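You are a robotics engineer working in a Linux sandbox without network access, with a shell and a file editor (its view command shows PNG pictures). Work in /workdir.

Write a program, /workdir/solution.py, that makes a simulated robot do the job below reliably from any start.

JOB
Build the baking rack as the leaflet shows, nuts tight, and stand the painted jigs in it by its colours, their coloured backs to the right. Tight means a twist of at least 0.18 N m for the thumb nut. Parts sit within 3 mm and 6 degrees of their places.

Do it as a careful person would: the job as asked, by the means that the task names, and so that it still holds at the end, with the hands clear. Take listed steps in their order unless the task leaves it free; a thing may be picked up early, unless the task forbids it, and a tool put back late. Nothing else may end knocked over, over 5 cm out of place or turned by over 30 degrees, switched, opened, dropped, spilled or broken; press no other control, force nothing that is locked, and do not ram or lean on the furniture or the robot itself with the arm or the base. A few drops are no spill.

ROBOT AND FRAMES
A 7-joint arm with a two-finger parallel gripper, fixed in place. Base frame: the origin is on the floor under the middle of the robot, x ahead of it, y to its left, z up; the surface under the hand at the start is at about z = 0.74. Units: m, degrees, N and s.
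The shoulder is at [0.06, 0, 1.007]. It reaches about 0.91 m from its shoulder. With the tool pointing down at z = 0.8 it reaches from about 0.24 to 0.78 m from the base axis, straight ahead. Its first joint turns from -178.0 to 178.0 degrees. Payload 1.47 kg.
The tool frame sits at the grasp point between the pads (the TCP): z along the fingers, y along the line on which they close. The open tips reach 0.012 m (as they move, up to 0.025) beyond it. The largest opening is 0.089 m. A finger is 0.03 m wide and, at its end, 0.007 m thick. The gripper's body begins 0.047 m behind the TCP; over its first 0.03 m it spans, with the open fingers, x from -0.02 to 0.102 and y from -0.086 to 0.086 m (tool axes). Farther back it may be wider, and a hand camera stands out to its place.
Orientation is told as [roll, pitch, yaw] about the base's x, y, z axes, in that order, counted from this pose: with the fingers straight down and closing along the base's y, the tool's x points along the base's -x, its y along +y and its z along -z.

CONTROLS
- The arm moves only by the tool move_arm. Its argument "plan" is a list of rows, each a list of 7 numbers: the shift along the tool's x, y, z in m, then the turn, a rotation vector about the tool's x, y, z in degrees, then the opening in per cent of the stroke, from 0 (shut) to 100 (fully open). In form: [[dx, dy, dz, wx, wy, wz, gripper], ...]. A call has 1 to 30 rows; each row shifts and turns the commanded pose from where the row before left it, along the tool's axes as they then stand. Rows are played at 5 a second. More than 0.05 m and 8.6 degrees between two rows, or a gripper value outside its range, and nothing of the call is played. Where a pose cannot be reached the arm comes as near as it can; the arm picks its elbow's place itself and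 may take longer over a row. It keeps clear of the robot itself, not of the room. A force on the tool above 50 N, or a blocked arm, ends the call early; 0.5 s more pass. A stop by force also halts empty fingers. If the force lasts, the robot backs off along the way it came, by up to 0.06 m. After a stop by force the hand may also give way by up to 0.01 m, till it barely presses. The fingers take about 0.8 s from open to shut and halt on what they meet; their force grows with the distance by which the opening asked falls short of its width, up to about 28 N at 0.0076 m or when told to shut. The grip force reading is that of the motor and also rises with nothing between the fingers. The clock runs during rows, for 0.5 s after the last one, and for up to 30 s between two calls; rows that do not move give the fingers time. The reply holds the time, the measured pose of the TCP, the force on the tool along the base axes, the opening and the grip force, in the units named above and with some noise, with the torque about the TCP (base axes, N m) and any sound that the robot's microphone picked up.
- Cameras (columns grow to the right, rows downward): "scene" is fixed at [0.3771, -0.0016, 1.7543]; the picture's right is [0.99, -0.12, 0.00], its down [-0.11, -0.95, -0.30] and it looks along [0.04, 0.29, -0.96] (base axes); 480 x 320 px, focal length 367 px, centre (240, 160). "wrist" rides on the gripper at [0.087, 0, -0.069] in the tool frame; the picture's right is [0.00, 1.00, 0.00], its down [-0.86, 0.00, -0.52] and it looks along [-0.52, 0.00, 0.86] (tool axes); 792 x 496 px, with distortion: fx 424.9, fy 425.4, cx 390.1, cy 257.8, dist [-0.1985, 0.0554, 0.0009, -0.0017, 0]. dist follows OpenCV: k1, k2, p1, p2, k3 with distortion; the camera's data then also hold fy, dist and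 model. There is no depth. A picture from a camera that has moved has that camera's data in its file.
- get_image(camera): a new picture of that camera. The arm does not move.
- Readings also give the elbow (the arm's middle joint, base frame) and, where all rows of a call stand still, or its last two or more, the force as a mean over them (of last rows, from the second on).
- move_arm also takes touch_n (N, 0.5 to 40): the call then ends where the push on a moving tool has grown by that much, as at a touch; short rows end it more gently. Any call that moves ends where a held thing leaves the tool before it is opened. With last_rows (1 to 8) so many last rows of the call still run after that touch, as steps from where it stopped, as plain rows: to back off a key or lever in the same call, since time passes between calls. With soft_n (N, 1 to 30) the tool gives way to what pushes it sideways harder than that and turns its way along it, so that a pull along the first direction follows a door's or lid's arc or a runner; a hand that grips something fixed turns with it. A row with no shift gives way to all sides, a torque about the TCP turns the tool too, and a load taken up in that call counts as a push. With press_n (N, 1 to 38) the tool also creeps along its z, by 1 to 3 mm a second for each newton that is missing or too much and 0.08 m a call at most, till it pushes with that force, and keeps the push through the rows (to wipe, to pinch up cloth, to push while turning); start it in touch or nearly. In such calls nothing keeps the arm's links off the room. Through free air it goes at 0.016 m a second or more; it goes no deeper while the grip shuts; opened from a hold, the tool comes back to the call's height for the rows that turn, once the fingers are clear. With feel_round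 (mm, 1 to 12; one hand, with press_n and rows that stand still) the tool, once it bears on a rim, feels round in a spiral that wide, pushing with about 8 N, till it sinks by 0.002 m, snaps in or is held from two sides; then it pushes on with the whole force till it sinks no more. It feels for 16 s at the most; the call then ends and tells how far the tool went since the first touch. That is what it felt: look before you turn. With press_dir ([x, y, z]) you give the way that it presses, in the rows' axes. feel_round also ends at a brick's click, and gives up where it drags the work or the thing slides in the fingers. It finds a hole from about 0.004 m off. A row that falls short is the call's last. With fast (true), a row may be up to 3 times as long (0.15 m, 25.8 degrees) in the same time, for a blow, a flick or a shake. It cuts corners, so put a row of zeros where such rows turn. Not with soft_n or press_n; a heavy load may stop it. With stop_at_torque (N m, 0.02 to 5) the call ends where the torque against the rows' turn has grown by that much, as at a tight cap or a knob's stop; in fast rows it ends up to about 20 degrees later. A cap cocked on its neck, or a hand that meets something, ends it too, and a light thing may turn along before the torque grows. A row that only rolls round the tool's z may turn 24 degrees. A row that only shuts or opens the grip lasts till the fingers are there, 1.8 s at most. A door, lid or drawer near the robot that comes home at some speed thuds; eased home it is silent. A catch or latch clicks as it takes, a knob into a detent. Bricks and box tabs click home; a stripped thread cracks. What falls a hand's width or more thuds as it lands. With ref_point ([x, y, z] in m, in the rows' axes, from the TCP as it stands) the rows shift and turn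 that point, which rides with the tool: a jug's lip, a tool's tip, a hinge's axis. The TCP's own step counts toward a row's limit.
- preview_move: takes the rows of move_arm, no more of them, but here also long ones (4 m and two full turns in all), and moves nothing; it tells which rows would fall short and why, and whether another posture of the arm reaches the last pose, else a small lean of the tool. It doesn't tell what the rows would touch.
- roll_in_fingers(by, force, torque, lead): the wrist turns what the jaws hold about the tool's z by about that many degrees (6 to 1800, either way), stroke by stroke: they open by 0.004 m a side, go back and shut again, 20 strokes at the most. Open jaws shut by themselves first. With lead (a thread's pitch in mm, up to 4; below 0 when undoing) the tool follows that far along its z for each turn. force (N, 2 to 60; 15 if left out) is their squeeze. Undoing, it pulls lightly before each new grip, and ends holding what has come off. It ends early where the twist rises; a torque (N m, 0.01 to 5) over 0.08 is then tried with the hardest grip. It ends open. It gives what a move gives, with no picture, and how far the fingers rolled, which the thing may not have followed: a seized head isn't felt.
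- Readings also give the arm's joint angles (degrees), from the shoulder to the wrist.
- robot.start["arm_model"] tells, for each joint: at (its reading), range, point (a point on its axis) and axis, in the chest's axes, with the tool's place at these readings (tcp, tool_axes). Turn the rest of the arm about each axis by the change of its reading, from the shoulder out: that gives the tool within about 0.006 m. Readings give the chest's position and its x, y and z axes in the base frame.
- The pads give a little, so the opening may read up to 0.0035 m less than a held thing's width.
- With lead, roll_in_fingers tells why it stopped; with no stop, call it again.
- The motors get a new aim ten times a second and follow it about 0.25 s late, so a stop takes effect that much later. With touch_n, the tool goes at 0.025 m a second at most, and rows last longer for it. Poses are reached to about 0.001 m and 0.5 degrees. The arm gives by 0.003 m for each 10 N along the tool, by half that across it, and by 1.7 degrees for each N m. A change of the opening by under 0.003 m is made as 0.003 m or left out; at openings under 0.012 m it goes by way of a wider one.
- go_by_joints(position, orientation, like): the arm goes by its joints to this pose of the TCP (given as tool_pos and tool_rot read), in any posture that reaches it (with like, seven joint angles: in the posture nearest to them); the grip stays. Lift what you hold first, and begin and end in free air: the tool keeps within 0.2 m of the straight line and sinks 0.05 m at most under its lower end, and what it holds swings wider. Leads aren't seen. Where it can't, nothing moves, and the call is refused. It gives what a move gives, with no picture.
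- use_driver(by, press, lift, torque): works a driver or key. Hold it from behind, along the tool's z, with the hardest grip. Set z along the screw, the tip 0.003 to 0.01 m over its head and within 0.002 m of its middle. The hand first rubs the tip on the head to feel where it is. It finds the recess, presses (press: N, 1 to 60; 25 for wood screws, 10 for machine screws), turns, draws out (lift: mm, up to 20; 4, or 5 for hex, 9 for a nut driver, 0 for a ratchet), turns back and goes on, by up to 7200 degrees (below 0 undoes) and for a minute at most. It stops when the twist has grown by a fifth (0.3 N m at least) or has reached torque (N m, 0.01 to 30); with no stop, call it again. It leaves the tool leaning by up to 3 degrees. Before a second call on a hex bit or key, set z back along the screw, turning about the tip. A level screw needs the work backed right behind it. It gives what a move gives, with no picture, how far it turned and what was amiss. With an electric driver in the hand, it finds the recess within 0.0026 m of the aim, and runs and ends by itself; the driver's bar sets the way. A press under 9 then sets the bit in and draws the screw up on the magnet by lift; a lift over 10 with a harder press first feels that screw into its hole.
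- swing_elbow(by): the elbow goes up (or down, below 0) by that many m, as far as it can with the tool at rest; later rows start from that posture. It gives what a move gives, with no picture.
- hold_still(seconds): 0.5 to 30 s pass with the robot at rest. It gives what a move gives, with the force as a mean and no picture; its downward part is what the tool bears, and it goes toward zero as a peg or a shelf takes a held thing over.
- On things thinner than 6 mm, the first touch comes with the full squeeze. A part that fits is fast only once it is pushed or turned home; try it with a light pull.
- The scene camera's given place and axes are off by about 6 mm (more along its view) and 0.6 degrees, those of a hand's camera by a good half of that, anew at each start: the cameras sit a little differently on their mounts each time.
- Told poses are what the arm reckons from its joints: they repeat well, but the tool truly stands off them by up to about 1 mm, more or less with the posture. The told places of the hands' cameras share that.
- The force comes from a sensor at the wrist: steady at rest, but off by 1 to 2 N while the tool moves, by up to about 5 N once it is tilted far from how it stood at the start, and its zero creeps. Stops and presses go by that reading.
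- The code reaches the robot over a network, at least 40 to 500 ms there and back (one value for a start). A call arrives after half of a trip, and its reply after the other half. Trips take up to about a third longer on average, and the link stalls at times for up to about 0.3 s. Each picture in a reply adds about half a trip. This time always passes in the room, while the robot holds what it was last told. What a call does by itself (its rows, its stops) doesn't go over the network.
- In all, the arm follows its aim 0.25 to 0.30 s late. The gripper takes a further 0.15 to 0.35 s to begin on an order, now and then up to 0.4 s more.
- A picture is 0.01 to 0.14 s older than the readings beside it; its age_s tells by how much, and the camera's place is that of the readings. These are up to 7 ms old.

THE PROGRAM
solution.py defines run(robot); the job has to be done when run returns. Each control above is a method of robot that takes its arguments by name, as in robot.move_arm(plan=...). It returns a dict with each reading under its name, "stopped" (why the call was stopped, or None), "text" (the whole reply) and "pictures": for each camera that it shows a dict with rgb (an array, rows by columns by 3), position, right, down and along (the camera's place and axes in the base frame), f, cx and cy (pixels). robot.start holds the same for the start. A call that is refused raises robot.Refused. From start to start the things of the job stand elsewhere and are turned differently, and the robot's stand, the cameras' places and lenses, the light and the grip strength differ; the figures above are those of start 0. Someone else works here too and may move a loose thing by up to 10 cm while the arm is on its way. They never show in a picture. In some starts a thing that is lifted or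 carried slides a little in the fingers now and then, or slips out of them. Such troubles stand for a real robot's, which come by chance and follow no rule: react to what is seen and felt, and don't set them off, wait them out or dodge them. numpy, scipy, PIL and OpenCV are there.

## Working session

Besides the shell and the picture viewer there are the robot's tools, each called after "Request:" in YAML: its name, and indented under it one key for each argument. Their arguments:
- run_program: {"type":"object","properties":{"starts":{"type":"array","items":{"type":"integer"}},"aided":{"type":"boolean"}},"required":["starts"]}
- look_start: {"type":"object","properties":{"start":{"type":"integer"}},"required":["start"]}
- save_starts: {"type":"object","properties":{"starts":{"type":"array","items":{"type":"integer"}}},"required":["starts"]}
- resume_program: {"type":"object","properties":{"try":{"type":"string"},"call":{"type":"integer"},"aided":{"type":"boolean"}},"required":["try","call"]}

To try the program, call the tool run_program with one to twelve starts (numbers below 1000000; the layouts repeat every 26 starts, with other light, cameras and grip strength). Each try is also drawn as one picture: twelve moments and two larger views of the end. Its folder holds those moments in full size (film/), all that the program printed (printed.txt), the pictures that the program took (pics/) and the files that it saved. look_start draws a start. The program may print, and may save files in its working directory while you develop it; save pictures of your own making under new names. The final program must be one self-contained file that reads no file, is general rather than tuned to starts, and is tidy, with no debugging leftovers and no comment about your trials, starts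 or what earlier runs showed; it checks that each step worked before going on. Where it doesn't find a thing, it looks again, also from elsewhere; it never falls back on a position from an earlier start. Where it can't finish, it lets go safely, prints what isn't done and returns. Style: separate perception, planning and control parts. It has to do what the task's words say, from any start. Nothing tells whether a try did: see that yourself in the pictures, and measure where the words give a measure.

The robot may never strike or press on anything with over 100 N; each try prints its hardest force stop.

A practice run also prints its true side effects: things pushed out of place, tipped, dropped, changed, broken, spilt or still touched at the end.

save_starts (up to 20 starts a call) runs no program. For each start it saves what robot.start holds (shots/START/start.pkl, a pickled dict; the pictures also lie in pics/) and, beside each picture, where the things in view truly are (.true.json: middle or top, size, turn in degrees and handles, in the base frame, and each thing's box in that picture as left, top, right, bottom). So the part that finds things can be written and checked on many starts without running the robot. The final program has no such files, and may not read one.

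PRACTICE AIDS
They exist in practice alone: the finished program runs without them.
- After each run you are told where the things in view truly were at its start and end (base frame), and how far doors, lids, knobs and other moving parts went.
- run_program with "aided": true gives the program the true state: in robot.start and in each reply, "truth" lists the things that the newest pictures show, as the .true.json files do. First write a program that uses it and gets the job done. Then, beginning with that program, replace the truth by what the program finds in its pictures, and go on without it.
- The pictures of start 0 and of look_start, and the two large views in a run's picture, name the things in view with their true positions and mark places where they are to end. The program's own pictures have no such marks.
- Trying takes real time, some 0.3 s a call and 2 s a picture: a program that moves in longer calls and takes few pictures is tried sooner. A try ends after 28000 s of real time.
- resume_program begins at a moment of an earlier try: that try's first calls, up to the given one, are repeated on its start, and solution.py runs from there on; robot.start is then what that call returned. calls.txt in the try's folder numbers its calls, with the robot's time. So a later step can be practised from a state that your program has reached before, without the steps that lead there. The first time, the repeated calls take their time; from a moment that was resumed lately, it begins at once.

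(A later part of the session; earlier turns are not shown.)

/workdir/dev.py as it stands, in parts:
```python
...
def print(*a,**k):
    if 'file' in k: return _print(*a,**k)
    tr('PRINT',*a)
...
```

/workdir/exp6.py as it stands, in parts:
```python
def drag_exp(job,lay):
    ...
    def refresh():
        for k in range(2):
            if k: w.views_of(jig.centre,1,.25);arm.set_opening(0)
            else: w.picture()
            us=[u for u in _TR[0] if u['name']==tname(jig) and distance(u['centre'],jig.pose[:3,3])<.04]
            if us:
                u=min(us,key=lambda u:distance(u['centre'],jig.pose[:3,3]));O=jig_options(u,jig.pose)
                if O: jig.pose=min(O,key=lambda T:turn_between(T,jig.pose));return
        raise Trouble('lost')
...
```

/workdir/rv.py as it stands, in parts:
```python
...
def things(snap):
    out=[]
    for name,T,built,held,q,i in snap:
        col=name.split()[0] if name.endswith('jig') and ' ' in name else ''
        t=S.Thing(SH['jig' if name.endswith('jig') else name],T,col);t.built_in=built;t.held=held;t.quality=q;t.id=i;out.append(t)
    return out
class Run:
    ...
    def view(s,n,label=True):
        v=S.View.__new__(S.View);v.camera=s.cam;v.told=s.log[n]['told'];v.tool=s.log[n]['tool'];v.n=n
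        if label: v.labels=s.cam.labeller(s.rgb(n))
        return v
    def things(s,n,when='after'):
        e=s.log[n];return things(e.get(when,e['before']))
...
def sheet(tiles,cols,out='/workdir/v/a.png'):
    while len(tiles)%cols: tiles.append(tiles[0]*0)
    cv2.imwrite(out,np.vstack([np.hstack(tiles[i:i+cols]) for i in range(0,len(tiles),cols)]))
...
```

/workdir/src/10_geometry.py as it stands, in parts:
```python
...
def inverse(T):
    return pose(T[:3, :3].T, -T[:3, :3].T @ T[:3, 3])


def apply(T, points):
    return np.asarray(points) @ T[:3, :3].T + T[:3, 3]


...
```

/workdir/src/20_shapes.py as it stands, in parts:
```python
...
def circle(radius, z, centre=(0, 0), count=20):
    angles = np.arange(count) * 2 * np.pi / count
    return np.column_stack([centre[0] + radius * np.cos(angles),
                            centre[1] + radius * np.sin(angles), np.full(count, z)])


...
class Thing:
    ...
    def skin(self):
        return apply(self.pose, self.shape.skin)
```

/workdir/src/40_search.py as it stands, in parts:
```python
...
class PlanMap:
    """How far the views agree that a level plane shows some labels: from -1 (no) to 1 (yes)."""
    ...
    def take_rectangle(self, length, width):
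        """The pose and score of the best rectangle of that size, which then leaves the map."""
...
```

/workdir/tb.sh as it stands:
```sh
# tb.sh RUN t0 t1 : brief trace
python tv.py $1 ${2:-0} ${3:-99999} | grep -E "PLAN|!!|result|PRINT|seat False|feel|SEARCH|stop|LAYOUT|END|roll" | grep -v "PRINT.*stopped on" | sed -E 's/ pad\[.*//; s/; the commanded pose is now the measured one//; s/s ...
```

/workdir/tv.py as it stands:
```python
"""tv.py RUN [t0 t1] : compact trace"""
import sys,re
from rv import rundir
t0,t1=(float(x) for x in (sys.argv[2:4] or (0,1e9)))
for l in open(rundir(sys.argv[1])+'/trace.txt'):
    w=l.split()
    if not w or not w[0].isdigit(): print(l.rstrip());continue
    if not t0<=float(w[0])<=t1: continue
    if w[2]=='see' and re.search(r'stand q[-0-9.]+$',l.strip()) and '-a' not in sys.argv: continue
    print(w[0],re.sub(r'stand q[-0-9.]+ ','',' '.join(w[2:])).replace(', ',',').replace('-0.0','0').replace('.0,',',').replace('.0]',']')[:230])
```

```bash
cd /workdir && cat src/50_reach*
```

```text
# ======================================================================================
# Planning: where the arm can be
# ======================================================================================

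FULL_OPENING = 0.0888
WRIST_SETBACK, WRIST_OFFSET = 0.247, 0.076        # of the wrist: behind the TCP, and from the tool's axis
EASY_REACH = 0.688                                # from the shoulder, for a hand that points straight down


class Kinematics:
    """The arm's joints, from the model that the robot gives. All methods take many postures."""

    FREE = [0, 1, 3, 4, 5, 6]                     # the third joint is chosen, not solved for

    def __init__(self, start):
        model = start["arm_model"]
        chest = pose(np.array(start["chest axes"]).T, start["chest position"])
        self.home, self.limits = np.array(model["at"]), np.array(model["range"])
        self.points = apply(chest, model["point"])
        self.axes = unit(model["axis"]) @ chest[:3, :3].T
        self.tool = chest @ pose(axes_from(model["tool_axes"][2], model["tool_axes"][0]), model["tcp"])
        self.shoulder = self.points[1]
        self.known_postures = {}
        self.refused = []                         # postures that the arm did not get to
        self.span = distance(self.points[1], self.points[3]) + distance(self.points[3], self.points[5])

    def forward(self, postures):
        """The tool's poses, and a point on each joint's axis and its direction."""
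        angles = np.radians(postures - self.home)[..., None, None]
        skews = np.cross(np.eye(3), self.axes[:, None])
        steps = np.tile(np.eye(4), (len(postures), 7, 1, 1))
        steps[..., :3, :3] += np.sin(angles) * skews + (1 - np.cos(angles)) * (skews @ skews)
        steps[..., :3, 3] = self.points - (steps[..., :3, :3] @ self.points[..., None])[..., 0]
        for k in range(1, 7):
            steps[:, k] = steps[:, k - 1] @ steps[:, k]
        points = (steps[..., :3, :3] @ self.points[..., None])[..., 0] + steps[..., :3, 3]
        return steps[:, 6] @ self.tool, points, (steps[..., :3, :3] @ self.axes[..., None])[..., 0]

    def solve(self, target, seeds, rounds=22):
        """The postures near the seeds that put the tool on the target, and which of them do."""
        postures = np.array(seeds, float)
        for _ in range(rounds):
            tools, points, axes = self.forward(postures)
            turn = target[:3, :3] @ tools[:, :3, :3].transpose(0, 2, 1)
            angle = np.arccos(np.clip((np.einsum("nii->n", turn) - 1) / 2, -1, 1))
            turn = unit((turn - turn.transpose(0, 2, 1))[:, (2, 0, 1), (1, 2, 0)]) * angle[:, None]
            error = np.hstack([target[:3, 3] - tools[:, :3, 3], 0.25 * turn])
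            slopes = np.dstack([np.cross(axes, tools[:, None, :3, 3] - points), 0.25 * axes])[:, self.FREE]
            if np.abs(error).max() < 0.02 * MM:
                break
            step = np.linalg.solve(slopes @ slopes.transpose(0, 2, 1) + 1e-4 * np.eye(6),
                                   slopes @ error[..., None])[..., 0]
            step *= np.minimum(1, 0.5 / (np.abs(step).max(axis=1, keepdims=True) + 1e-9))
            postures[:, self.FREE] += np.degrees(step)
            postures = (postures + 180) % 360 - 180
        valid = (np.linalg.norm(error, axis=1) < 0.5 * MM) & (self.slack(postures).min(axis=1) > 3)
        return postures, valid

    def slack(self, postures):
        return np.minimum(postures - self.limits[:, 0], self.limits[:, 1] - postures)

    def tool_at(self, posture):
        return self.forward(posture[None])[0][0]

    def postures_near(self, target):
        """As `postures`, but for any target close to this one."""
        key = (*np.round(target[:3, :3] * 8).ravel(), *np.round(target[:3, 3] / 0.025))
        if key not in self.known_postures:
            self.known_postures[key] = self.postures(target)[:4]
        return self.known_postures[key]

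    def postures(self, target, swivels=(0, 30, -30, 60, -60)):
        """Postures that reach the target, each with a cost, the easiest first."""
        if distance(apply(target, -WRIST_SETBACK * Z), self.shoulder) > self.span + WRIST_OFFSET:
            return []
        bearing = heading(target[:3, 3] - self.shoulder)
        seeds = [(bearing - swivel / 2, 15, swivel, 95, roll, bend, spin)
                 for swivel in swivels
                 for roll, bend in ((0, 70), (80, 60), (-80, 60), (0, -30)) for spin in (-90, 90)]
        postures, valid = self.solve(target, seeds)
        postures = postures[valid][np.unique(np.round(postures[valid] / 3), axis=0, return_index=True)[1]]
        costs = ((postures[:, 2] / 60) ** 2 + (postures[:, 4] / 90) ** 2 + (postures[:, 6] / 200) ** 2
                 + (np.maximum(0, 1 - self.slack(postures) / 25) ** 2).sum(axis=1) * 3
                 + np.maximum(0, 1 - postures[:, 3] / 45) * 3 + np.maximum(0, postures[:, 3] - 148) / 12
                 + (postures[:, 1] < -60) * 2)
        return [(costs[k], postures[k]) for k in np.argsort(costs)]

    def undersides(self, postures):
        """Points on the underside of the links beyond the upper arm."""
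        _, points, axes = self.forward(postures)
        elbow, wrist = points[:, 3], points[:, 5]
        balls = [elbow + share * (wrist - elbow) for share in (0, 0.2, 0.4)]
        balls += [wrist - back * axes[:, 4] for back in (0.05, 0.1, 0.16, 0.22)]
        balls += [wrist + side * axes[:, 5] for side in (-0.025, 0.025)]
        ball = np.vstack([circle(60, 0, count=10), circle(44, -44, count=8), [(0, 0, -62)]]) * MM
        return (np.stack(balls, axis=1)[:, :, None] + ball).reshape(-1, 3)


def block_points(blocks, spacing):
    """Points all over blocks that are given by their x, y and z ranges in millimetres."""
    points = []
    for ranges in np.reshape(blocks, (-1, 3, 2)):
        steps = [np.linspace(low, high, int(abs(high - low) / spacing) + 2) for low, high in ranges]
        grid = np.stack(np.meshgrid(*steps), axis=-1).reshape(-1, 3)
        points.append(grid[(grid[..., None] == ranges).any(axis=(1, 2))] * MM)
    return np.vstack(points)


@dataclass
class Hand:
    """Points on the hand, in the tool's frame: close together on the fingers, fewer on the rest."""
    corners: np.ndarray
    fingers: np.ndarray
    rest: np.ndarray

    def holding(self, points):
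        return Hand(self.corners, self.fingers, np.vstack([self.rest, thinned(points, 8 * MM)]))

    def lowest(self, tool):
        return min(apply(tool, points)[:, 2].min() for points in (self.corners, self.rest))


@functools.lru_cache(64)
def hand_between(narrow, wide, margin=0):
    """The hand with its fingers anywhere between two openings, `margin` millimetres stouter."""
    inner, outer = narrow / 2 / MM, wide / 2 / MM + margin
    tip, root = fingertip(narrow) / MM, fingertip(wide) / MM
    rest = [(-23, 23, -52, 52, -80, -36), (-38, 38, -52, 52, -150, -72),                 # body
            (-57, -30, -19, 19, -112, -73), (-43, 43, -43, 43, -292, -145),
            (76, 112, -22, 22, -94, -56), (32, 92, -19, 19, -125, -87),                  # camera
            (-18, 18, -outer - 45, outer + 45, -90, root - 53)]                          # linkage
    pads, fingers = [], []
    for side in (1, -1):
        pads.append((-15 - margin, 15 + margin, side * inner, side * (outer + 7.6), root - 38, tip))
        fingers += [(-11 - margin, 11 + margin, side * (inner + 7), side * (outer + 13), root - 38, root - 14),
                    (-19 - margin, 19 + margin, side * (inner + 2), side * (outer + 25), root - 56, root - 35)]
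    return Hand(block_points(pads + fingers, 100),
                np.vstack([block_points(pads, 3.5), block_points(fingers, 6)]), block_points(rest, 14))


ROBOT_FOOT = Shape("robot's foot").block(75, 75, 300, 330, 0).finish(8)


class Terrain:
    """The height of all things, seen from above. What is clear of it can be reached from above."""

    def __init__(self, things, table, robot):
        foot = Thing(ROBOT_FOOT, pose(p=(*robot[:2], table)))
        points = np.vstack([thing.skin for thing in [*things, foot]])
        self.origin = points[:, :2].min(axis=0) - 12 * MM
        self.size = ((points[:, :2].max(axis=0) - self.origin) / MM + 12).astype(np.int32)   # in millimetres
        heights = np.full(self.size.prod(), table, np.float32)
        np.maximum.at(heights, self.cells(points), points[:, 2].astype(np.float32))
        self.fine, self.coarse = (
            cv2.dilate(heights.reshape(self.size[::-1]), cv2.getStructuringElement(cv2.MORPH_ELLIPSE, size))
            .ravel() for size in ((4, 4), (15, 15)))

    def cells(self, points):
        column, row = (np.clip((points[..., k] - self.origin[k]) / MM, 0, self.size[k] - 1).astype(np.int32)
                       for k in (0, 1))
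        return row * self.size[0] + column

    def height_at(self, points):
        return self.fine[self.cells(points)]

    def gaps(self, poses, points, heights):
        """For each pose, the least height of the points over the terrain."""
        placed = points @ poses[:, :3, :3].transpose(0, 2, 1) + poses[:, None, :3, 3]
        return (placed[..., 2] - heights[self.cells(placed)]).min(axis=1, initial=1)

    def clears(self, tools, hand, gap=0.0):
        """For each pose of the tool, whether the hand is clear of everything."""
        left = np.arange(len(tools))
        for points, heights, least in ((hand.corners, self.fine, 0), (hand.rest, self.coarse, 3 * MM),
                                       (hand.fingers, self.fine, 0)):
            left = left[self.gaps(tools[left], points, heights) > least + gap]
        return np.isin(np.arange(len(tools)), left)


TRAVEL_HEIGHT = 0.145         # over the table, of the lowest point of the hand and of what it holds


@dataclass
class Station:
    """A pose of the tool, and a free pose above it with the posture for that."""
    tool: np.ndarray
    above: np.ndarray
    posture: np.ndarray
    cost: float
    opening: float = 0.0


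class Reach:
    """Finds postures and routes among a fixed set of things."""

    def __init__(self, kinematics, things, table):
        self.kinematics, self.table = kinematics, table
        self.terrain = Terrain(things, table, kinematics.shoulder)

    def links_clear(self, postures):
        points = self.kinematics.undersides(np.array(postures))
        return self.terrain.gaps(np.eye(4)[None], points, self.terrain.coarse)[0] > 0

    def station(self, tool, hand):
        """How to come straight down to this pose from the travel height; None if there is no way."""
        rise = max(0.0, self.table + TRAVEL_HEIGHT - hand.lowest(tool))
        for cost, posture in self.kinematics.postures_near(tool):
            way = [posture]
            for share in (0, 0.3, 0.65, 1):
                solved, valid = self.kinematics.solve(shifted(tool, share * rise * Z), way[-1:], 7)
                if not valid[0] or np.abs(solved[0] - way[-1]).max() > 45:
                    break
                way.append(solved[0])
            else:
                if self.links_clear(way[1:]) and all(np.abs(way[-1] - refused).max() > 12
                                                     for refused in self.kinematics.refused):
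                    return Station(tool, shifted(tool, rise * Z), way[-1], cost)
        return None

    def overstretch(self, tools):
        """For each pose of the tool, by how much its wrist is farther off than is easy to reach."""
        wrists = tools[:, :3, 3] - WRIST_SETBACK * tools[:, :3, 2] - self.kinematics.shoulder
        along = np.einsum("ni,ni->n", wrists, tools[:, :3, 2])
        across = np.linalg.norm(np.cross(wrists, tools[:, :3, 2]), axis=1)
        return np.maximum(0, np.hypot(along, across - WRIST_OFFSET) + WRIST_OFFSET - EASY_REACH)

    def follows(self, station, end, hand):
        """Whether the arm can go on from a station to this pose, and up again."""
        rise = max(0.0, self.table + TRAVEL_HEIGHT - hand.lowest(end))
        way = [station.posture]
        for tool in (station.tool, blend(station.tool, end, 0.5), end, shifted(end, rise * Z)):
            solved, valid = self.kinematics.solve(tool, way[-1:], 10)
            if not valid[0] or np.abs(solved[0] - way[-1]).max() > 60:
                return False
            way.append(solved[0])
        return self.links_clear(way[1:])

    def sweep_clear(self, start, end, hand):
        """Whether the arm may turn all its joints evenly from one posture to the other."""
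        postures = np.linspace(start, end, int(np.abs(end - start).max() / 3) + 3)
        tools = self.kinematics.forward(postures)[0]
        gaps = self.terrain.gaps(tools, hand.rest, self.terrain.coarse)
        lows = np.array([hand.lowest(tool) for tool in tools])
        return (gaps.min() > min(0.03, gaps[0] - 0.004, gaps[-1] - 0.004)
                and lows.min() > min(self.table + TRAVEL_HEIGHT, lows[0], lows[-1]) - 0.012
                and self.links_clear(postures[1:-1]))

    def route(self, start, end, hand):
        """The postures to pass on the way from `start` to `end`; None if no way is clear."""
        if self.sweep_clear(start, end, hand):
            return [end]
        lifts = []
        for posture in (start, end):
            tool = self.kinematics.tool_at(posture)
            inward = unit((self.kinematics.shoulder - tool[:3, 3]) * (1, 1, 0))
            inward *= np.clip(distance(tool[:2, 3], self.kinematics.shoulder[:2]) - 0.42, -0.05, 0.1)
            for up in (0.05, 0.13):
                solved, valid = self.kinematics.solve(shifted(tool, inward + up * Z), [posture])
                lifts.append(list(solved[valid]))
        middle = (start + end) / 2
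        middle[1:6] = (-5, 0, 100, 0, 80)
        bows = [list(np.linspace(start, end, count + 2)[1:-1] - (0, back, 0, 0, 0, 0, 0))
                for count, back in ((1, 10), (1, 22), (3, 18), (4, 32))]
        options = [bows[0], lifts[0], lifts[2], bows[1], lifts[0] + lifts[2], lifts[1] + lifts[3], *bows[2:],
                   [middle], lifts[1] + bows[3] + lifts[3], lifts[1] + [middle] + lifts[3]]
        for option in options:
            way = [start, *option, end]
            if all(self.sweep_clear(a, b, hand) for a, b in zip(way, way[1:])):
                return way[1:]
        return None

    def viewpoints(self, mount, target, span, headroom, blocks):
        """The stations from which the camera looks at the target, with the side that it is on."""
        hand, found = hand_between(FULL_OPENING, FULL_OPENING), []
        for slant, cost in ((31, 0), (14, 0.5), (48, 1)):
            for azimuth in range(0, 360, 30):
                back = rot(Z, azimuth) @ rot(Y, slant) @ Z
                tool = pose(axes_from(-back, np.cross(back, Z)), target + span * back) @ inverse(mount)
                tool = shifted(tool, back / back[2] * max(0, self.table + headroom - hand.lowest(tool)))
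                if self.terrain.clears(tool[None], hand, 0.02)[0]:
                    hidden = blocks.hide(apply(tool, mount[:3, 3]), target[None] + 5 * MM * Z)[0]
                    found += [(back, Station(tool, tool, posture, cost + effort + 4 * hidden))
                              for effort, posture in self.kinematics.postures(tool, (0,))[:1]
                              if self.links_clear([posture])]
            if sum(station.cost < 2.5 for _, station in found) >= 7:
                break
        return found
```

```bash
cd /workdir && python tv.py 22_109 200 330 | cut -c1-260; W=130 bash tb.sh 22_109 330 | grep -vE "roll|result" | head -70
```

```text
200 see [38,39] ~bar[50.5,64.7,0]q0.54
200 ERR slotted bar@[37,-207,14]t0:LOST
200 PLAN 4 rear left spacer :: short spacer@[204.1,-82.7,23] up1.00 q0.89 F1>1/-0.1 ((6,-1),0) pad[0,12] open9
211 aim err [-0.3,-0.8,-1.1] tilt 0/0 q0.75
217 grip w14.8 f28
221 hold 42 [0.1,0,-1.2] [0.2,2.5,0] q0.55
221 true [0.8,-0.1,0.9] [0.7,0,-0.3] 0 0
224 stop go_by_joints the held thing left the tool; the commanded pose is now the measured one
224 !! travel Trouble stopped on the way (the held thing left the tool; the commanded pose is now the measured one)
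224 PRINT stopped on the way (the held thing left the tool; the commanded pose is now the measured one)
232 see [43,45] ~green jig[-0.4,-0.1,-1.3]q0.53
232 ERR short spacer@[51,-34,20]t0:LOST
232 PLAN 4 rear left spacer :: short spacer@[85.8,-257,11.8] up1.00 q0.75 F1>1/-0.1 ((6,-1),0) pad[0,12] open9
244 aim err [-0.1,0,-0.4] tilt 0/0 q0.57
249 grip w13.9 f28
253 hold 48 [0,0,0] [0,0,0] q0.32
253 true [1.4,0.9,0.8] [1.4,0.9,0.8] 0 0
260 hold 49 [2.4,0.1,-2] [0.2,0.6,0] q0.55
260 true [1.4,0.5,0.4] [-0.9,1.2,-1.6] 0 0
260 see [49] ~holder[-0.7,1.2,0]q0.63
263 lower short 8.9 [1.4,0.1,0.9] onto_studs
270 feel dz-43.9 stopped in row 3: it sank and bears again,or is held from two sides; the commanded pose is now the measured one
270 seat True [2.3,-0.2,1.8] [0.9,0.2,0.1]
281 result [-106.8,-35.6,19.5] q0.14 misfit 0.41
281 PLAN 3 rear left spacer :: long spacer@[93.9,-165.3,24.8] up-1.00 q0.61 F1>1/-0.1 ((-17,1),0) pad[0,12] open9
293 aim err [-0.7,-1,-0.4] tilt 180/0 q0.65
299 grip w14.8 f28
303 hold 54 [0.1,0,-0.1] [0,0.4,0] q0.59
303 true [0.2,-0.3,1.2] [0.1,-0.2,1.1] 0 180
308 hold 55 [0,0,-0.2] [0,0.2,0] q0.65
308 true [0.8,1.2,0.2] [0.8,1.2,0] 0 180
317 seat True [0.3,-0.1,1.4] [3,2.1,0.5]
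327 result [106.1,35.5,32.5] q0.38 misfit 0.26
327 PLAN 2 rear left spacer :: long spacer@[282.8,26.6,24.8] up-1.00 q0.96 F15>15/0 ((-17,1),15) pad[0,12] open9
375 feel dz-0.2 it sank and bears again,or is held from two sides
385 PLAN 1 front right spacer :: short spacer@[450.1,19.4,19.3] up0.29 q-0.17 F31>60/3.9 ((8.5,-1),60)
397 !! approach Stale
406 PLAN 1 front right spacer :: short spacer@[450.1,19.4,19.3] up0.29 q00 F31>60/3.9 ((8.5,-1),60)
415 !! approach Stale
425 PLAN 1 front right spacer :: short spacer@[450.1,19.4,19.3] up0.29 q0.09 F31>60/3.9 ((8.5,-1),60)
443 !! grip Trouble the fingers met something beside the short spacer
443 PRINT the fingers met something beside the short spacer
455 PLAN 1 front right spacer :: short spacer@[450.1,19.4,19.3] up0.29 q0.11 F38>45/4.0 ((8.5,-1),45)
472 !! grip Trouble the fingers met something beside the short spacer
472 PRINT the fingers met something beside the short spacer
485 PLAN 1 front right spacer :: short spacer@[450.1,19.4,19.3] up0.29 q00 F38>45/5.3 ((8.5,-1),-45)
504 !! grip Trouble the fingers met something beside the short spacer
504 PRINT the fingers met something beside the short spacer
517 PLAN 1 front right spacer :: short spacer@[450.1,19.4,19.3] up0.29 q0.05 F29>75/6.5 ((8.5,-1),75)
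534 !! grip Trouble the fingers met something beside the short spacer
534 PRINT the fingers met something beside the short spacer
546 PLAN 1 front right spacer :: short spacer@[450.1,19.4,19.3] up0.29 q0.01 F31>60/5.5 ((6,-1),60)
568 !! grip Trouble the fingers met something beside the short spacer
568 PRINT the fingers met something beside the short spacer
580 PLAN 1 front right spacer :: short spacer@[450.1,19.4,19.3] up0.29 q0.07 F38>45/5.5 ((8.5,-1),45)
601 !! grip Trouble the fingers met something beside the short spacer
601 PRINT the fingers met something beside the short spacer
613 PLAN 1 front right spacer :: short spacer@[450.1,19.4,19.3] up0.29 q0.01 F38>45/6.8 ((8.5,-1),-45)
634 !! grip Trouble the fingers met something beside the short spacer
634 PRINT the fingers met something beside the short spacer
647 PLAN 1 front right spacer :: short spacer@[450.1,19.4,19.3] up0.29 q0.02 F29>75/8.0 ((8.5,-1),75)
675 !! grip Trouble the fingers met something beside the short spacer
675 PRINT the fingers met something beside the short spacer
686 PLAN 1 front right spacer :: short spacer@[450.1,19.4,19.3] up0.29 q0.01 F31>60/6.9 ((8.5,-1),60)
715 !! grip Trouble the fingers met something beside the short spacer
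715 PRINT the fingers met something beside the short spacer
727 PLAN 1 front right spacer :: short spacer@[450.1,19.4,19.3] up0.29 q0.02 F38>45/7.0 ((8.5,-1),45)
756 !! grip Trouble the fingers met something beside the short spacer
756 PRINT the fingers met something beside the short spacer
768 PLAN 1 front right spacer :: short spacer@[450.1,19.4,19.3] up0.29 q0.01 F38>45/8.3 ((8.5,-1),-45)
796 !! grip Trouble the fingers met something beside the short spacer
796 PRINT the fingers met something beside the short spacer
809 PLAN 1 front right spacer :: short spacer@[450.1,19.4,19.3] up0.29 q0.01 F31>60/8.5 ((6,-1),60)
835 !! grip Trouble the fingers met something beside the short spacer
835 PRINT the fingers met something beside the short spacer
847 PLAN 1 front right spacer :: short spacer@[450.1,19.4,19.3] up0.29 q01 F38>45/8.5 ((8.5,-1),45)
876 !! grip Trouble the fingers met something beside the short spacer
876 PRINT the fingers met something beside the short spacer
888 PLAN 1 front right spacer :: short spacer@[450.1,19.4,19.3] up0.29 q0.06 F29>75/9.5 ((8.5,-1),75)
921 !! grip Trouble the fingers met something beside the short spacer
921 PRINT the fingers met something beside the short spacer
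933 PLAN 1 front right spacer :: short spacer@[450.1,19.4,19.3] up0.29 q0.03 F38>45/9.8 ((8.5,-1),-45)
964 !! grip Trouble the fingers met something beside the short spacer
964 PRINT the fingers met something beside the short spacer
977 PLAN 1 front right spacer :: short spacer@[450.1,19.4,19.3] up0.29 q02 F31>60/10.0 ((6,-1),60)
1000 !! grip Trouble the fingers met something beside the short spacer
1000 PRINT the fingers met something beside the short spacer
1012 PLAN 1 front right spacer :: short spacer@[450.1,19.4,19.3] up0.29 q04 F38>45/10.0 ((8.5,-1),45)
1040 !! grip Trouble the fingers met something beside the short spacer
1040 PRINT the fingers met something beside the short spacer
1052 PLAN 1 front right spacer :: short spacer@[450.1,19.4,19.3] up0.29 q0.03 drag95/10.3
1097 PLAN 1 front right spacer :: short spacer@[437.9,14.5,22.3] up-0.89 q0.24 F33>60/1.9 ((-8.5,1),60)
1104 !! approach Stale
1115 PLAN 1 front right spacer :: short spacer@[437.9,14.5,22.3] up-0.89 q0.18 F33>60/1.9 ((-8.5,1),60)
1122 !! approach Stale
1133 PLAN 1 front right spacer :: short spacer@[437.9,14.5,22.3] up-0.89 q0.17 F33>60/1.9 ((-8.5,1),60)
1153 !! grip Trouble the fingers missed the short spacer
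1153 PRINT the fingers missed the short spacer
1167 PLAN 1 front right spacer :: short spacer@[437.9,14.5,22.3] up-0.89 q0.13 F34>60/2.2 ((-8.5,1),60)
1186 !! grip Trouble the fingers met something beside the short spacer
1186 PRINT the fingers met something beside the short spacer
1187 stop move_arm the held thing left the tool
1199 PLAN 1 front right spacer :: short spacer@[437.9,14.5,22.3] up-0.89 q0.11 F38>60/2.8 ((-8.5,1),60)
1218 !! grip Trouble the fingers met something beside the short spacer
```

View /workdir/runs/022_start109/film.png

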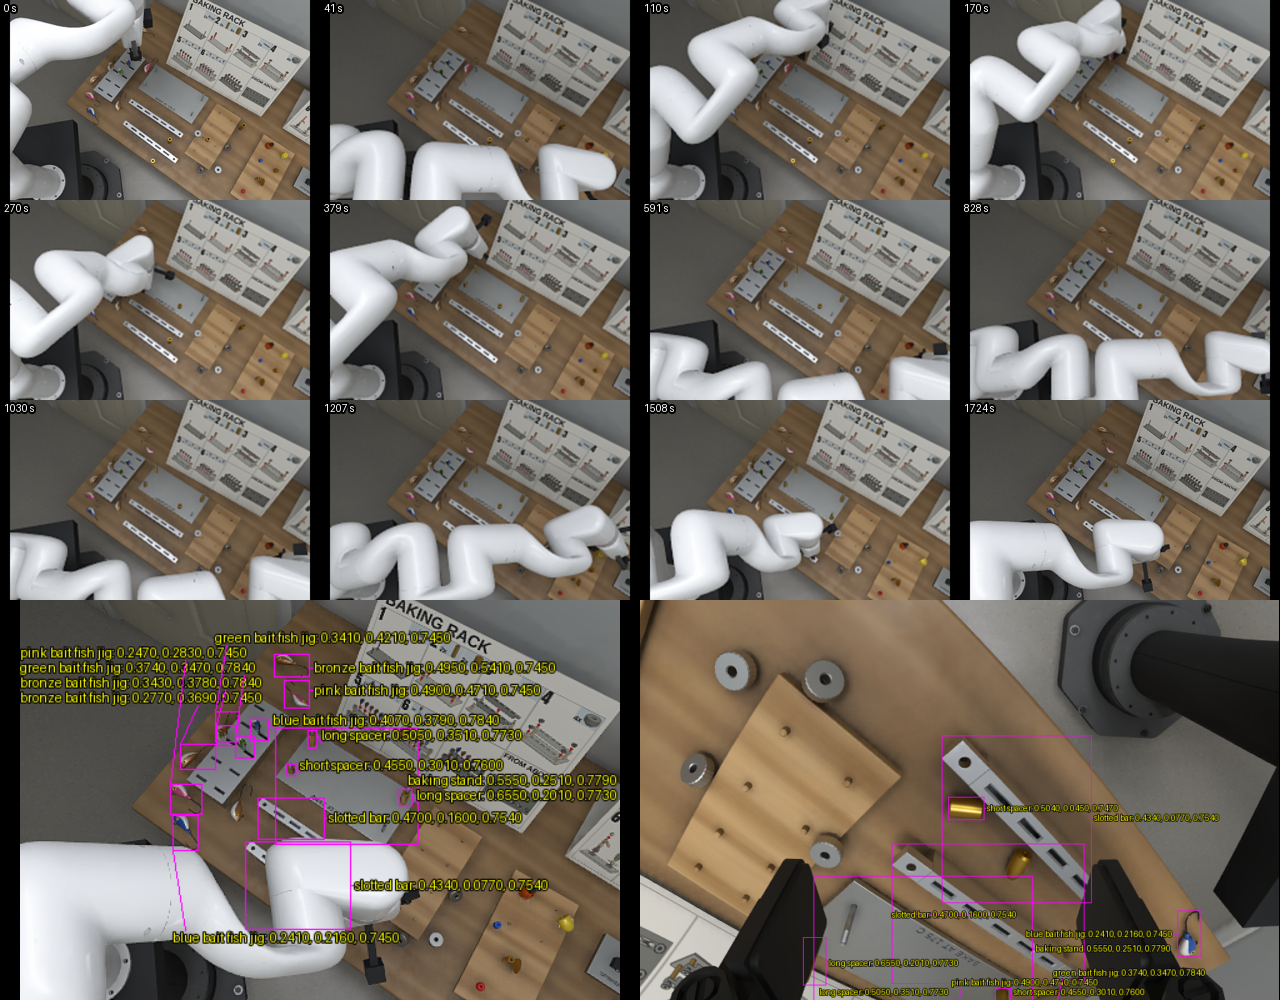

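```bash
cd /workdir && for r in 104 105 107 108 109 113 114 117 118 120 121 122; do python tv.py 22_$r | grep SURVEY | sed -E 's/.*missing/missing/' | cut -c1-200; done; cat src/40_search*
```

```text
missing 0 [('stand',0.69),('holder',0.64),('bar',0.91),('bar',0.84),('peg board',0.28),('leaflet',0.58),('leaflet',07)]
missing 0 [('stand',0.7),('holder',0.58),('bar',0.92),('bar',0.89),('peg board',0.29),('leaflet',0.63),('leaflet',0.53)]
missing 1 [('stand',0.73),('holder',0.72),('bar',0.88),('bar',0.88),('peg board',0.33),('leaflet',0.54),('leaflet',04)]
missing 0 [('stand',0.65),('holder',0.64),('bar',0.94),('bar',0.83),('peg board',0.23),('leaflet',0.42)]
missing 1 [('stand',0.68),('holder',0.72),('bar',0.89),('bar',0.91),('peg board',0.22),('leaflet',0.51),('leaflet',05)]
missing 2 [('stand',0.64),('holder',0.54),('bar',0.89),('bar',0.92),('peg board',0.26),('leaflet',0.61),('leaflet',0.02)]
missing 0 [('stand',0.67),('holder',0.75),('bar',0.92),('bar',0.88),('peg board',0.3),('leaflet',0.57),('leaflet',0)]
missing 0 [('stand',0.69),('holder',0.59),('bar',0.86),('bar',0.88),('peg board',0.28),('leaflet',0.46)]
missing 1 [('stand',0.73),('holder',0.67),('bar',0.9),('bar',0.9),('peg board',0.29),('leaflet',0.51)]
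missing 2 [('stand',0.71),('holder',0.58),('bar',0.86),('bar',0.88),('peg board',0.24),('leaflet',0.54)]
missing 0 [('stand',0.71),('holder',0.53),('bar',0.88),('bar',0.83),('peg board',0.26),('leaflet',0.59),('leaflet',05)]
missing 0 [('stand',0.71),('holder',0.64),('bar',0.87),('bar',0.53),('peg board',0.27),('leaflet',0.56),('leaflet',06)]
# ======================================================================================
# Perception: finding things
# ======================================================================================

NOMINAL_TABLE_HEIGHT = 0.74
GOOD_FIT = 0.35                                   # the least quality of a fit that counts as found


class PlanMap:
    """How far the views agree that a level plane shows some labels: from -1 (no) to 1 (yes)."""

    CELL = 4 * MM

    def __init__(self, views, labels, height, centre, radius, against=-1):
        steps = np.arange(-radius, radius, self.CELL)
        self.origin = np.array([centre[0] - radius, centre[1] - radius, height])
        points = self.origin + np.dstack([*np.meshgrid(steps + radius, steps + radius),
                                          np.zeros((len(steps),) * 2)])
        total = weights = 0
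        for view in views:
            pixels, seen = view.unhidden(points)
            shown = view.label_at(pixels)
            seen &= shown & (labels | against) != 0
            total = total + seen * np.where(shown & labels, 1, -1)
            weights = weights + seen
        self.values = (total / (weights + 0.1)).astype(np.float32)

    def at(self, points):
        cells = np.clip(np.round((points - self.origin) / self.CELL).astype(int), 0, len(self.values) - 1)
        return self.values[cells[..., 1], cells[..., 0]]

    def take_rectangle(self, length, width):
        """The pose and score of the best rectangle of that size, which then leaves the map."""
        size, best = len(self.values), (-np.inf,)
        inner = tuple(int(side / self.CELL / 2) * 2 + 1 for side in (length, width))
        outer = (inner[0] + 4, inner[1] + 4)
        for yaw in np.arange(0, 180, 3.0):
            turn = cv2.getRotationMatrix2D((size / 2, size / 2), yaw, 1)
            turned = cv2.warpAffine(self.values, turn, (size, size))
            inside, both = (cv2.boxFilter(turned, -1, box, normalize=False) for box in (inner, outer))
            scores = inside / np.prod(inner) - 0.3 * (both - inside) / (np.prod(outer) - np.prod(inner))
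            _, score, _, at = cv2.minMaxLoc(scores)
            if score > best[0]:
                best = score, yaw, cv2.invertAffineTransform(turn) @ (*at, 1)
        score, yaw, at = best
        corners = cv2.boxPoints((tuple(at), inner, yaw))
        cv2.fillConvexPoly(self.values, np.round(corners).astype(np.int32), -0.5)
        return flat_pose(*(self.origin + self.CELL * np.append(at, 0)), yaw), score


# The labels, height, length and width of the top by which a large thing is found.
TOPS = {STAND: (PLATE | STUD, 0.008, 0.25, 0.125), BAR: (BAR_TOP | HOLE, 0.028, 0.236, 0.018),
        HOLDER: (HOLDER_TOP | HOLE, 0.03, 0.22, 0.086), PEG_BOARD: (WOOD, 0.012, 0.229, 0.106),
        OTHER_BOARD: (WOOD, 0.012, 0.251, 0.128), LEAFLET: (PAPER, 0.005, 0.42, 0.04),
        FALLEN_BAR: (BRIGHT_METAL | PLATE, 0.018, 0.19, 0.028)}


def find_large(views, shape, table, centre, radius, tries=2):
    """The places of this shape on the table within `radius` of `centre`, the likeliest first."""
    labels, height, length, width = TOPS[shape]
    plan = PlanMap(views, labels, table + height, centre, radius + length / 2)
    found = []
    for _ in range(tries):
        top, score = plan.take_rectangle(length, width)
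        if score < 0.2:
            break
        foot = shifted(top, -height * Z)
        turns = (0, 180) if shape in (STAND, LEAFLET, FALLEN_BAR) else (0,) if shape is BAR else (90,)
        lead = -0.02 * Y if shape is LEAFLET else np.zeros(3)
        fits = [fit(views, shape, foot @ pose(rot(Z, turn)) @ pose(p=lead), LEVEL, (16, 10, 6, 4, 3))
                for turn in turns]
        place, evidence = max(fits, key=lambda result: result[1].support)
        if distance(place[:2, 3], centre[:2]) < radius:
            found.append((score + evidence.quality, Thing(shape, place, views=views[:1], quality=evidence.quality)))
    return [thing for _, thing in sorted(found, key=lambda pair: -pair[0])]


def match_faces(views, shape, turns, places, blocks):
    """For many poses at once: how much of the surface falls on pixels with its labels."""
    points = np.einsum("nij,kj->nki", turns, shape.marks) + places[:, None]
    normals = np.einsum("nij,kj->nki", turns, shape.mark_normals)
    scores = np.zeros(len(turns))
    for view in views:
        if view.unhidden(places[:1], blocks)[1][0]:
            pixels, seen = view.project(points)
            labels = view.label_at(pixels)
            worth = np.select([labels & shape.mark_labels != 0, labels & (shape.body | FINGER) != 0],
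                              [1, 0.1], -1)
            facing = np.maximum(normals @ unit(view.eye - places[0]), 0)
            scores += (worth * facing * seen).sum(axis=1)
    return scores


def search_pose(views, shape, point, blocks, seats):
    """Finds the pose of a small part of which only a point within it is known.

    `seats` are the poses in which jigs stand in slots."""
    rng = np.random.default_rng(0)
    anchor = JIG_HEAD if shape is JIG else np.zeros(3)
    turns = Rotation.random(700 if shape is JIG else 250, rng).as_matrix()
    anchors = np.tile(point, (len(turns), 1))
    if shape is LONG_SPACER:
        anchors[1:] += turns[1:, :, 2] * rng.uniform(-0.02, 0.02, (len(turns) - 1, 1))
    for spread in (1, 0.7, 0.45, 0.3, 0):
        scores = match_faces(views[:4], shape, turns, anchors - turns @ anchor, blocks)
        best = []
        for k in np.argsort(-scores)[:200]:
            axes = slice(None) if shape is JIG else slice(2, 3)
            if all(np.abs(turns[k] - turns[j])[:, axes].max() > 0.25 for j in best):
                best.append(k)
            if len(best) == 8:
                break
        if spread:
            jitter = rng.normal(size=(len(best), 40, 6)) * spread
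            jitter[:, 0] = 0
            anchors = (anchors[best, None] + 3.5 * MM * jitter[..., :3]).reshape(-1, 3)
            turns = (Rotation.from_rotvec(0.25 * jitter[..., 3:].reshape(-1, 3)).as_matrix()
                     @ np.repeat(turns[best], 40, axis=0))
    fits = [fit(views, shape, pose(turns[k], anchors[k] - turns[k] @ anchor), blocks=blocks)
            for k in best[:3]]
    fits += [fit(views, shape, seat, trust(2 * MM, 5), blocks=blocks) for seat in seats
             if shape is JIG and distance(apply(seat, JIG_HEAD), point) < 0.018]
    return max(fits, key=lambda result: result[1].support)


def nearest_views(views, point, blocks, count=6):
    """Views that show the point from near by, and from different sides."""
    left, chosen = [view for view in views if view.unhidden(point[None], blocks)[1][0]], []

    def cost(view):
        apart = min((angle_between(view.eye - point, other.eye - point) for other in chosen), default=25)
        return distance(view.eye, point) + 0.008 * max(0, 25 - apart)

    while left and len(chosen) < count:
        left.sort(key=cost)
        chosen.append(left.pop(0))
    return chosen


def give_depth(views, point):
    """Whether the views see the point from sides that differ enough to tell how far away it is."""
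    return any(angle_between(first.eye - point, second.eye - point) > 15
               for first, second in itertools.combinations(views, 2))


def jig_colour(views, place):
    points = apply(place, JIG.marks[JIG.mark_labels == PAINT])
    labels = np.concatenate([view.label_at(view.project(points)[0]) for view in views])
    return max(COLOURS, key=lambda name: np.count_nonzero(labels == COLOURS[name]))


def share_showing(labels, views, part, blocks):
    """The share of the part's visible surface at whose place the views show one of the labels."""
    points, normals = apply(part.pose, part.shape.marks), part.shape.mark_normals @ part.pose[:3, :3].T
    showing = total = 0
    for view in views:
        pixels, seen = view.unhidden(points, blocks)
        seen &= normals @ unit(view.eye - part.centre) > 0.3
        showing += np.count_nonzero(view.label_at(pixels[seen]) & labels)
        total += np.count_nonzero(seen)
    return showing / (total + 5)


def cover(mask, view, thing):
    """Marks the pixels that a small part accounts for."""
    pixels, seen = view.project(apply(thing.pose, thing.shape.points[::2]))
    if seen.any():
        hull = cv2.convexHull(np.round(pixels).astype(np.int32))
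        cv2.fillConvexPoly(mask, hull, 1)
        cv2.polylines(mask, [hull], True, 1, 5)


KINDS = ((BRASS | BRASS_END, (LONG_SPACER, SHORT_SPACER)), (KNURL | NUT_TOP, (NUT,)),
         (PAINT | BELLY | EYE, (JIG,)))


def unexplained(view, labels, things):
    """Per pixel: 1 where it shows the labels, -1 where not, 0 where a known small part is."""
    known = np.zeros(view.labels.shape[1:], np.uint8)
    for thing in things:
        if thing.shape in SMALL_PARTS:
            cover(known, view, thing)
    region = cv2.morphologyEx(view.region(labels), cv2.MORPH_CLOSE, np.ones((9, 9), np.uint8))
    return np.where(known, 0, 2 * region.astype(np.int8) - 1).astype(np.int8)


def blob_rays(view, votes, table):
    """Points at all likely heights on the rays through the unexplained blobs of one view."""
    solid = cv2.morphologyEx((votes > 0).astype(np.uint8), cv2.MORPH_OPEN, np.ones((5, 5), np.uint8))
    _, _, stats, centroids = cv2.connectedComponentsWithStats(solid)
    heights = table + np.arange(0.005, 0.115, 0.003)
    rays = [view.pose[:3, :3] @ view.camera.ray(centroid)
            for centroid, area in zip(centroids[1:], stats[1:, cv2.CC_STAT_AREA]) if area > 60]
    return [view.eye + ray * ((heights - view.eye[2]) / ray[2])[:, None] for ray in rays if ray[2] < 0]


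def discover(views, things, wanted, table, allowed, seats):
    """The parts of the wanted shapes that are not yet among `things`; `allowed` tests their places."""
    blocks = Blocks(thing for thing in things if thing.shape not in SMALL_PARTS)
    found = []
    for labels, shapes in KINDS:
        refuted = []
        for _ in range(30 if set(shapes) & set(wanted) else 0):
            votes = [unexplained(view, labels, things + found) for view in views]
            rays = [ray for view, vote in zip(views, votes) for ray in blob_rays(view, vote, table)]
            if not rays:
                break
            points = np.vstack(rays)
            ayes = noes = 0
            for view, vote in zip(views, votes):
                pixels, seen = view.unhidden(points, blocks)
                soft = cv2.blur(vote.astype(np.float32), (13, 13))
                value = seen * cv2.remap(soft, pixels[None].astype(np.float32), None, 0)[0]
                ayes, noes = ayes + np.maximum(value, 0), noes + np.maximum(-value, 0)
            scores = np.where(allowed(points) & (ayes > 1.2), (ayes - 2 * noes) / (ayes + noes + 1), 0)
            for point in refuted:
                scores[np.linalg.norm(points - point, axis=1) < 0.015] = 0
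            if scores.max() < 0.15:
                break
            point = points[scores.argmax()]
            near = nearest_views(views, point, blocks)
            fits = [(shape, *search_pose(near, shape, point, blocks, seats)) for shape in shapes]
            shape, place, evidence = max(fits, key=lambda result: result[2].support)
            thing = Thing(shape, place, jig_colour(near, place) if shape is JIG else "", near, evidence.quality)
            apart = all(distance(thing.centre, other.centre) > 0.008 for other in things + found
                        if other.shape in SMALL_PARTS)
            filled = give_depth(near, point) and share_showing(shape.body, near, thing, blocks) > 0.8
            if evidence.quality > GOOD_FIT - 0.17 * filled and apart:
                found.append(thing)
            else:
                refuted.append(point)
    return found
```

```bash
cd /workdir && W=125 bash tb.sh 22_117 | grep -vE "roll|result|PRINT" | head -90
```

```text
53 PLAN 4 rear left spacer :: green jig@[-115.3,-107.6,6.4] up09 q0.64 T4>5/8.8 (('edges',1),-90)
118 PLAN 4 rear left spacer :: pink jig@[-147,61,7.2] up-0.16 q0.06 H23>74/6.5 (('edges',1),75)
122 !! approach Stale
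127 PLAN 4 rear left spacer :: pink jig@[-141.7,59.6,10.5] up0.19 q0.58 drag14/9.5
147 !! drag Trouble the fingers did not come to bear on the pink jig
158 PLAN 4 rear left spacer :: pink jig@[-141.8,58.9,9.5] up0.13 q0.42 drag10/9.6
191 PLAN 4 rear left spacer :: pink jig@[-149,66.7,6.7] up01 q0.72 T2>5/10.2 (('edges',1),-90)
240 PLAN 4 rear left spacer :: pink jig@[-184,-53.9,6.3] up0.00 q0.78 drag22/12.7
269 PLAN 4 rear left spacer :: pink jig@[-164.9,-50.6,6.3] up0.01 q0.73 drag71/13.9
303 PLAN 4 rear left spacer :: pink jig@[-109.1,-93.8,6.3] up0.01 q0.76 drag28/13.2
334 PLAN 4 rear left spacer :: pink jig@[-81.4,-95.5,6.4] up02 q0.76 T2>5/13.9 (('edges',1),-90)
377 PLAN 4 rear left spacer :: pink jig@[-183.3,-54.6,6.6] up02 q0.76 drag22/16.2
406 PLAN 4 rear left spacer :: pink jig@[-161.9,-50.2,6.8] up0.02 q0.74 drag32/17.3
427 stop move_arm the force on the tool passed its limit at 50 N (the readings are from after the stop)
429 stop move_arm the force on the tool passed its limit at 50 N (the readings are from after the stop)
437 PLAN 4 rear left spacer :: pink jig@[-147.6,-47.8,6.4] up0.01 q0.69 drag14/17.1
469 PLAN 4 rear left spacer :: long spacer@[325.7,58.1,24.8] up1.00 q0.67 F30>30/0.3 ((8,-1),30)
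515 PLAN 3 rear left spacer :: short spacer@[456.1,-39.7,24.3] up0.98 q0.27 F33>45/0.9 ((8.5,-1),45)
564 feel dz-5.7 it sank and bears again,or is held from two sides
573 feel dz-35.8 it sank and bears again,or is held from two sides
585 PLAN 3 rear left spacer :: short spacer@[-34,-111.3,11.8] up-1.00 q0.90 F1>1/-0.2 ((-8.5,1),0)
631 PLAN 2 rear left spacer :: long spacer@[55.9,-125.7,24.8] up-1.00 q0.62 F1>1/-0.2 ((-17,1),0)
676 PLAN 1 front right spacer :: short spacer@[181,-197.5,11.8] up-1.00 q0.95 F1>1/-0.2 ((-8.5,1),0)
716 feel dz-42.5 it sank and bears again,or is held from two sides
728 PLAN 2 rear bar :: bar@[2.3,-160,0.1] up1.00 q0.91 F1>1/-0.1 ((0,1),0)
771 PLAN 1 rear bar :: bar@[39.3,-219.4,0.1] up1.00 q0.77 F1>1/-0.1 ((0,1),0)
814 PLAN 4 rear left nut :: nut@[138.4,-104.9,7.3] up1.00 q0.63 F1>1/0 ((2.7,-1),0)
1007 PLAN 3 rear right nut :: nut@[186.9,-141.6,18.6] up1.00 q0.63 F1>1/-0.1 ((2.7,-1),0)
1019 !! approach Stale
1027 PLAN 3 rear right nut :: nut@[185.9,-142.3,18.6] up1.00 q0.62 F1>1/-0.1 ((2.7,-1),0)
1038 !! approach Stale
1045 PLAN 3 rear right nut :: nut@[289.5,-45.7,7.3] up1.00 q0.68 F1>1/0 ((2.7,-1),0)
1245 PLAN 2 front left nut :: nut@[320.4,-179.5,7.2] up1.00 q0.60 F1>1/0 ((2.7,-1),0)
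1449 PLAN 1 front right nut :: nut@[186.9,-141.2,18.6] up1.00 q0.42 F1>1/-0.1 ((2.7,-1),0)
1650 PLAN 5 rear jig 1 :: blue jig@[-238.4,18.8,65.9] up0.99 q0.43 F1>3/0.2 (('flanks',-1),0)
1654 !! approach Stale
1660 PLAN 5 rear jig 1 :: blue jig@[-238.2,18.2,65.8] up0.99 q0.37 F1>3/0.2 (('flanks',-1),0)
1664 !! approach Stale
1669 PLAN 5 rear jig 1 :: bronze jig@[-245.5,-72.8,67.7] up0.99 q0.48 F1>3/0.1 (('flanks',-1),0)
1673 !! approach Stale
1678 PLAN 5 rear jig 1 :: bronze jig@[-245.6,-72.4,67.8] up0.99 q0.48 F1>3/0.1 (('flanks',-1),0)
1682 !! approach Stale
1687 PLAN 5 rear jig 1 :: bronze jig@[-285.4,-22.5,67.6] up0.99 q0.31 F1>3/0.1 (('flanks',-1),0)
1732 PLAN 4 rear jig 1 :: bronze jig@[-289.3,-69.2,67.5] up0.99 q0.10 F1>3/0.2 (('flanks',-1),0)
1737 !! approach Stale
1742 PLAN 4 rear jig 1 :: bronze jig@[-289.6,-68.9,67.3] up0.99 q0.41 F1>3/0.2 (('flanks',-1),0)
1787 PLAN 3 rear jig 1 :: blue jig@[-237.4,18.9,67.4] up0.99 q0.48 F1>3/0.1 (('flanks',-1),0)
1833 PLAN 2 rear jig 1 :: blue jig@[-157.1,-183.7,6.5] up01 q0.69 S31>59/5.9 (('edges',-1),60)
1885 PLAN 2 rear jig 1 :: blue jig@[-56.4,-36.9,78.3] up0.99 q0.25 F1>3/0.2 (('flanks',1),0)
1888 !! approach Stale
1893 PLAN 2 rear jig 1 :: blue jig@[-56.3,-36.8,78.3] up0.99 q0.16 F1>3/0.2 (('flanks',1),0)
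1897 !! approach Stale
1902 PLAN 2 rear jig 1 :: blue jig@[-56.4,-36.9,78.3] up0.99 q0.23 F1>3/0.2 (('flanks',1),0)
1948 PLAN 1 rear jig 3 :: pink jig@[-290.5,-217.3,5.8] up01 q0.81 H61>29/6.0 (('edges',1),-30)
1993 seat False [-1.2,-1.1,22.5] [0.9,0.7,0.2]
2012 seat False [-1.1,-1.2,23.2] [0.9,0,0]
2038 seat False [-1.7,-3.3,23.5] [1,-0.1,0.4]
2063 seat False [-2.1,-1.7,22.2] [1.5,-0.3,0.5]
2065 !! transfer Trouble the pink jig would not go into its place
2090 PLAN 1 rear jig 3 :: pink jig@[79.9,-116.6,6.4] up0.02 q0.79 S30>59/6.4 (('edges',-1),60)
2144 PLAN 1 rear jig 3 :: pink jig@[-57,-36.4,79.6] up0.99 q0.40 F3>3/0.4 (('flanks',-1),0)
2150 !! approach Stale
2155 PLAN 1 rear jig 3 :: pink jig@[-57.6,-37,79.4] up0.99 q0.41 F2>3/0.3 (('flanks',-1),0)
2200 PLAN 5 front jig 1 :: green jig@[-280.7,23.2,67.1] up0.99 q0.36 F1>3/0.1 (('flanks',-1),0)
2243 PLAN 4 front jig 1 :: green jig@[-131.3,-130.2,6.9] up0.01 q0.73 H46>44/5.3 (('edges',1),-45)
2294 PLAN 4 front jig 1 :: green jig@[-289.3,-67.1,67.4] up1.00 q0.36 F2>3/0.2 (('flanks',-1),0)
2339 PLAN 3 front jig 1 :: bronze jig@[-245.6,-72.5,66.8] up0.99 q0.32 F1>3/0.1 (('flanks',-1),0)
2386 PLAN 2 front jig 1 :: pink jig@[-157.7,-47.7,5.9] up03 q0.79 T2>5/17.2 (('edges',1),-90)
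2437 PLAN 2 front jig 1 :: pink jig@[71.2,-166.8,6.1] up0.00 q0.78 H30>59/4.8 (('edges',-1),60)
2488 PLAN 2 front jig 1 :: pink jig@[-202.9,60.7,66.8] up0.99 q0.39 F2>3/0.1 (('flanks',-1),0)
2533 PLAN 1 front jig 1 :: None
2549 PLAN 1 front jig 1 :: None
2568 PLAN 1 front jig 1 :: None
2587 PLAN 1 front jig 1 :: None
2606 PLAN 1 front jig 1 :: None
2625 PLAN 1 front jig 1 :: None
2643 PLAN 1 front jig 1 :: None
2662 PLAN 1 front jig 1 :: None
2692 PLAN 1 front jig 1 :: None
2709 PLAN 1 front jig 1 :: None
2727 PLAN 1 front jig 1 :: None
2757 PLAN 1 front jig 1 :: None
2773 PLAN 1 front jig 1 :: None
2791 PLAN 1 front jig 1 :: None
2822 END
```

```bash
cd /workdir && cat > wmap.py <<'E'
import sys,rv,numpy as np,cv2,sol as S
tiles=[]
for r in sys.argv[1:]:
    R=rv.Run(r);n=next(k for k,e in enumerate(R.log) if 'after' not in e or e['before']and e['caller']!='views_of') if 0 else 18
    V=[R.view(k) for k in range(n)];th=R.things(17);st=[t for t in th if t.shape is S.STAND][0];tb=R.log[20]['table']
    P=S.PlanMap(V,S.WOOD,tb+.012,st.centre,.65);im=cv2.cvtColor(np.uint8((P.values+1)*127),cv2.COLOR_GRAY2BGR)
    for t in th:
        for p in t.skin[::40]:
            c=np.round((p-P.origin)/P.CELL).astype(int);
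            if t.shape is not S.PEG_BOARD: cv2.circle(im,(int(c[0]),int(c[1])),0,(0,0,255) if t.shape in(S.SHORT_SPACER,S.LONG_SPACER) else (0,160,0),-1)
    for k in range(3): T,sc=P.take_rectangle(.229,.106);print(r,k,round(sc,2),(S.apply(S.inverse(st.pose),T[:3,3])*1e3).round())
    im=im[::-1].copy();cv2.putText(im,r,(3,16),0,.6,(255,255,0),1);tiles.append(im)
rv.sheet(tiles,4)
E
python wmap.py 22_104 22_109 22_114 22_117 22_120 22_113 22_122 22_107
```

```text
22_104 0 0.81 [194. -37.  12.]
22_104 1 0.65 [810. -49.  12.]
22_104 2 0.32 [391. -71.  12.]
22_109 0 0.9 [214. -54.  12.]
22_109 1 0.58 [ 812. -106.   12.]
22_109 2 0.3 [406. -88.  12.]
22_114 0 0.98 [206. -57.  12.]
22_114 1 0.71 [ 797. -153.   12.]
22_114 2 0.47 [ 374. -100.   12.]
22_117 0 0.94 [214. -54.  12.]
22_117 1 0.57 [800. -86.  12.]
22_117 2 0.56 [395. -86.  12.]
22_120 0 0.82 [203. -67.  12.]
22_120 1 0.42 [389. -96.  12.]
22_120 2 0.4 [ 807. -138.   12.]
22_113 0 0.91 [226. -90.  12.]
22_113 1 0.64 [399. -89.  12.]
22_113 2 0.59 [816. -64.  12.]
22_122 0 0.84 [209. -47.  12.]
22_122 1 0.17 [398. -82.  12.]
22_122 2 0.14 [-576. -709.   12.]
22_107 0 0.93 [-199.   37.   12.]
22_107 1 0.66 [-802.   78.   12.]
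22_107 2 0.42 [-369.   61.   12.]
```

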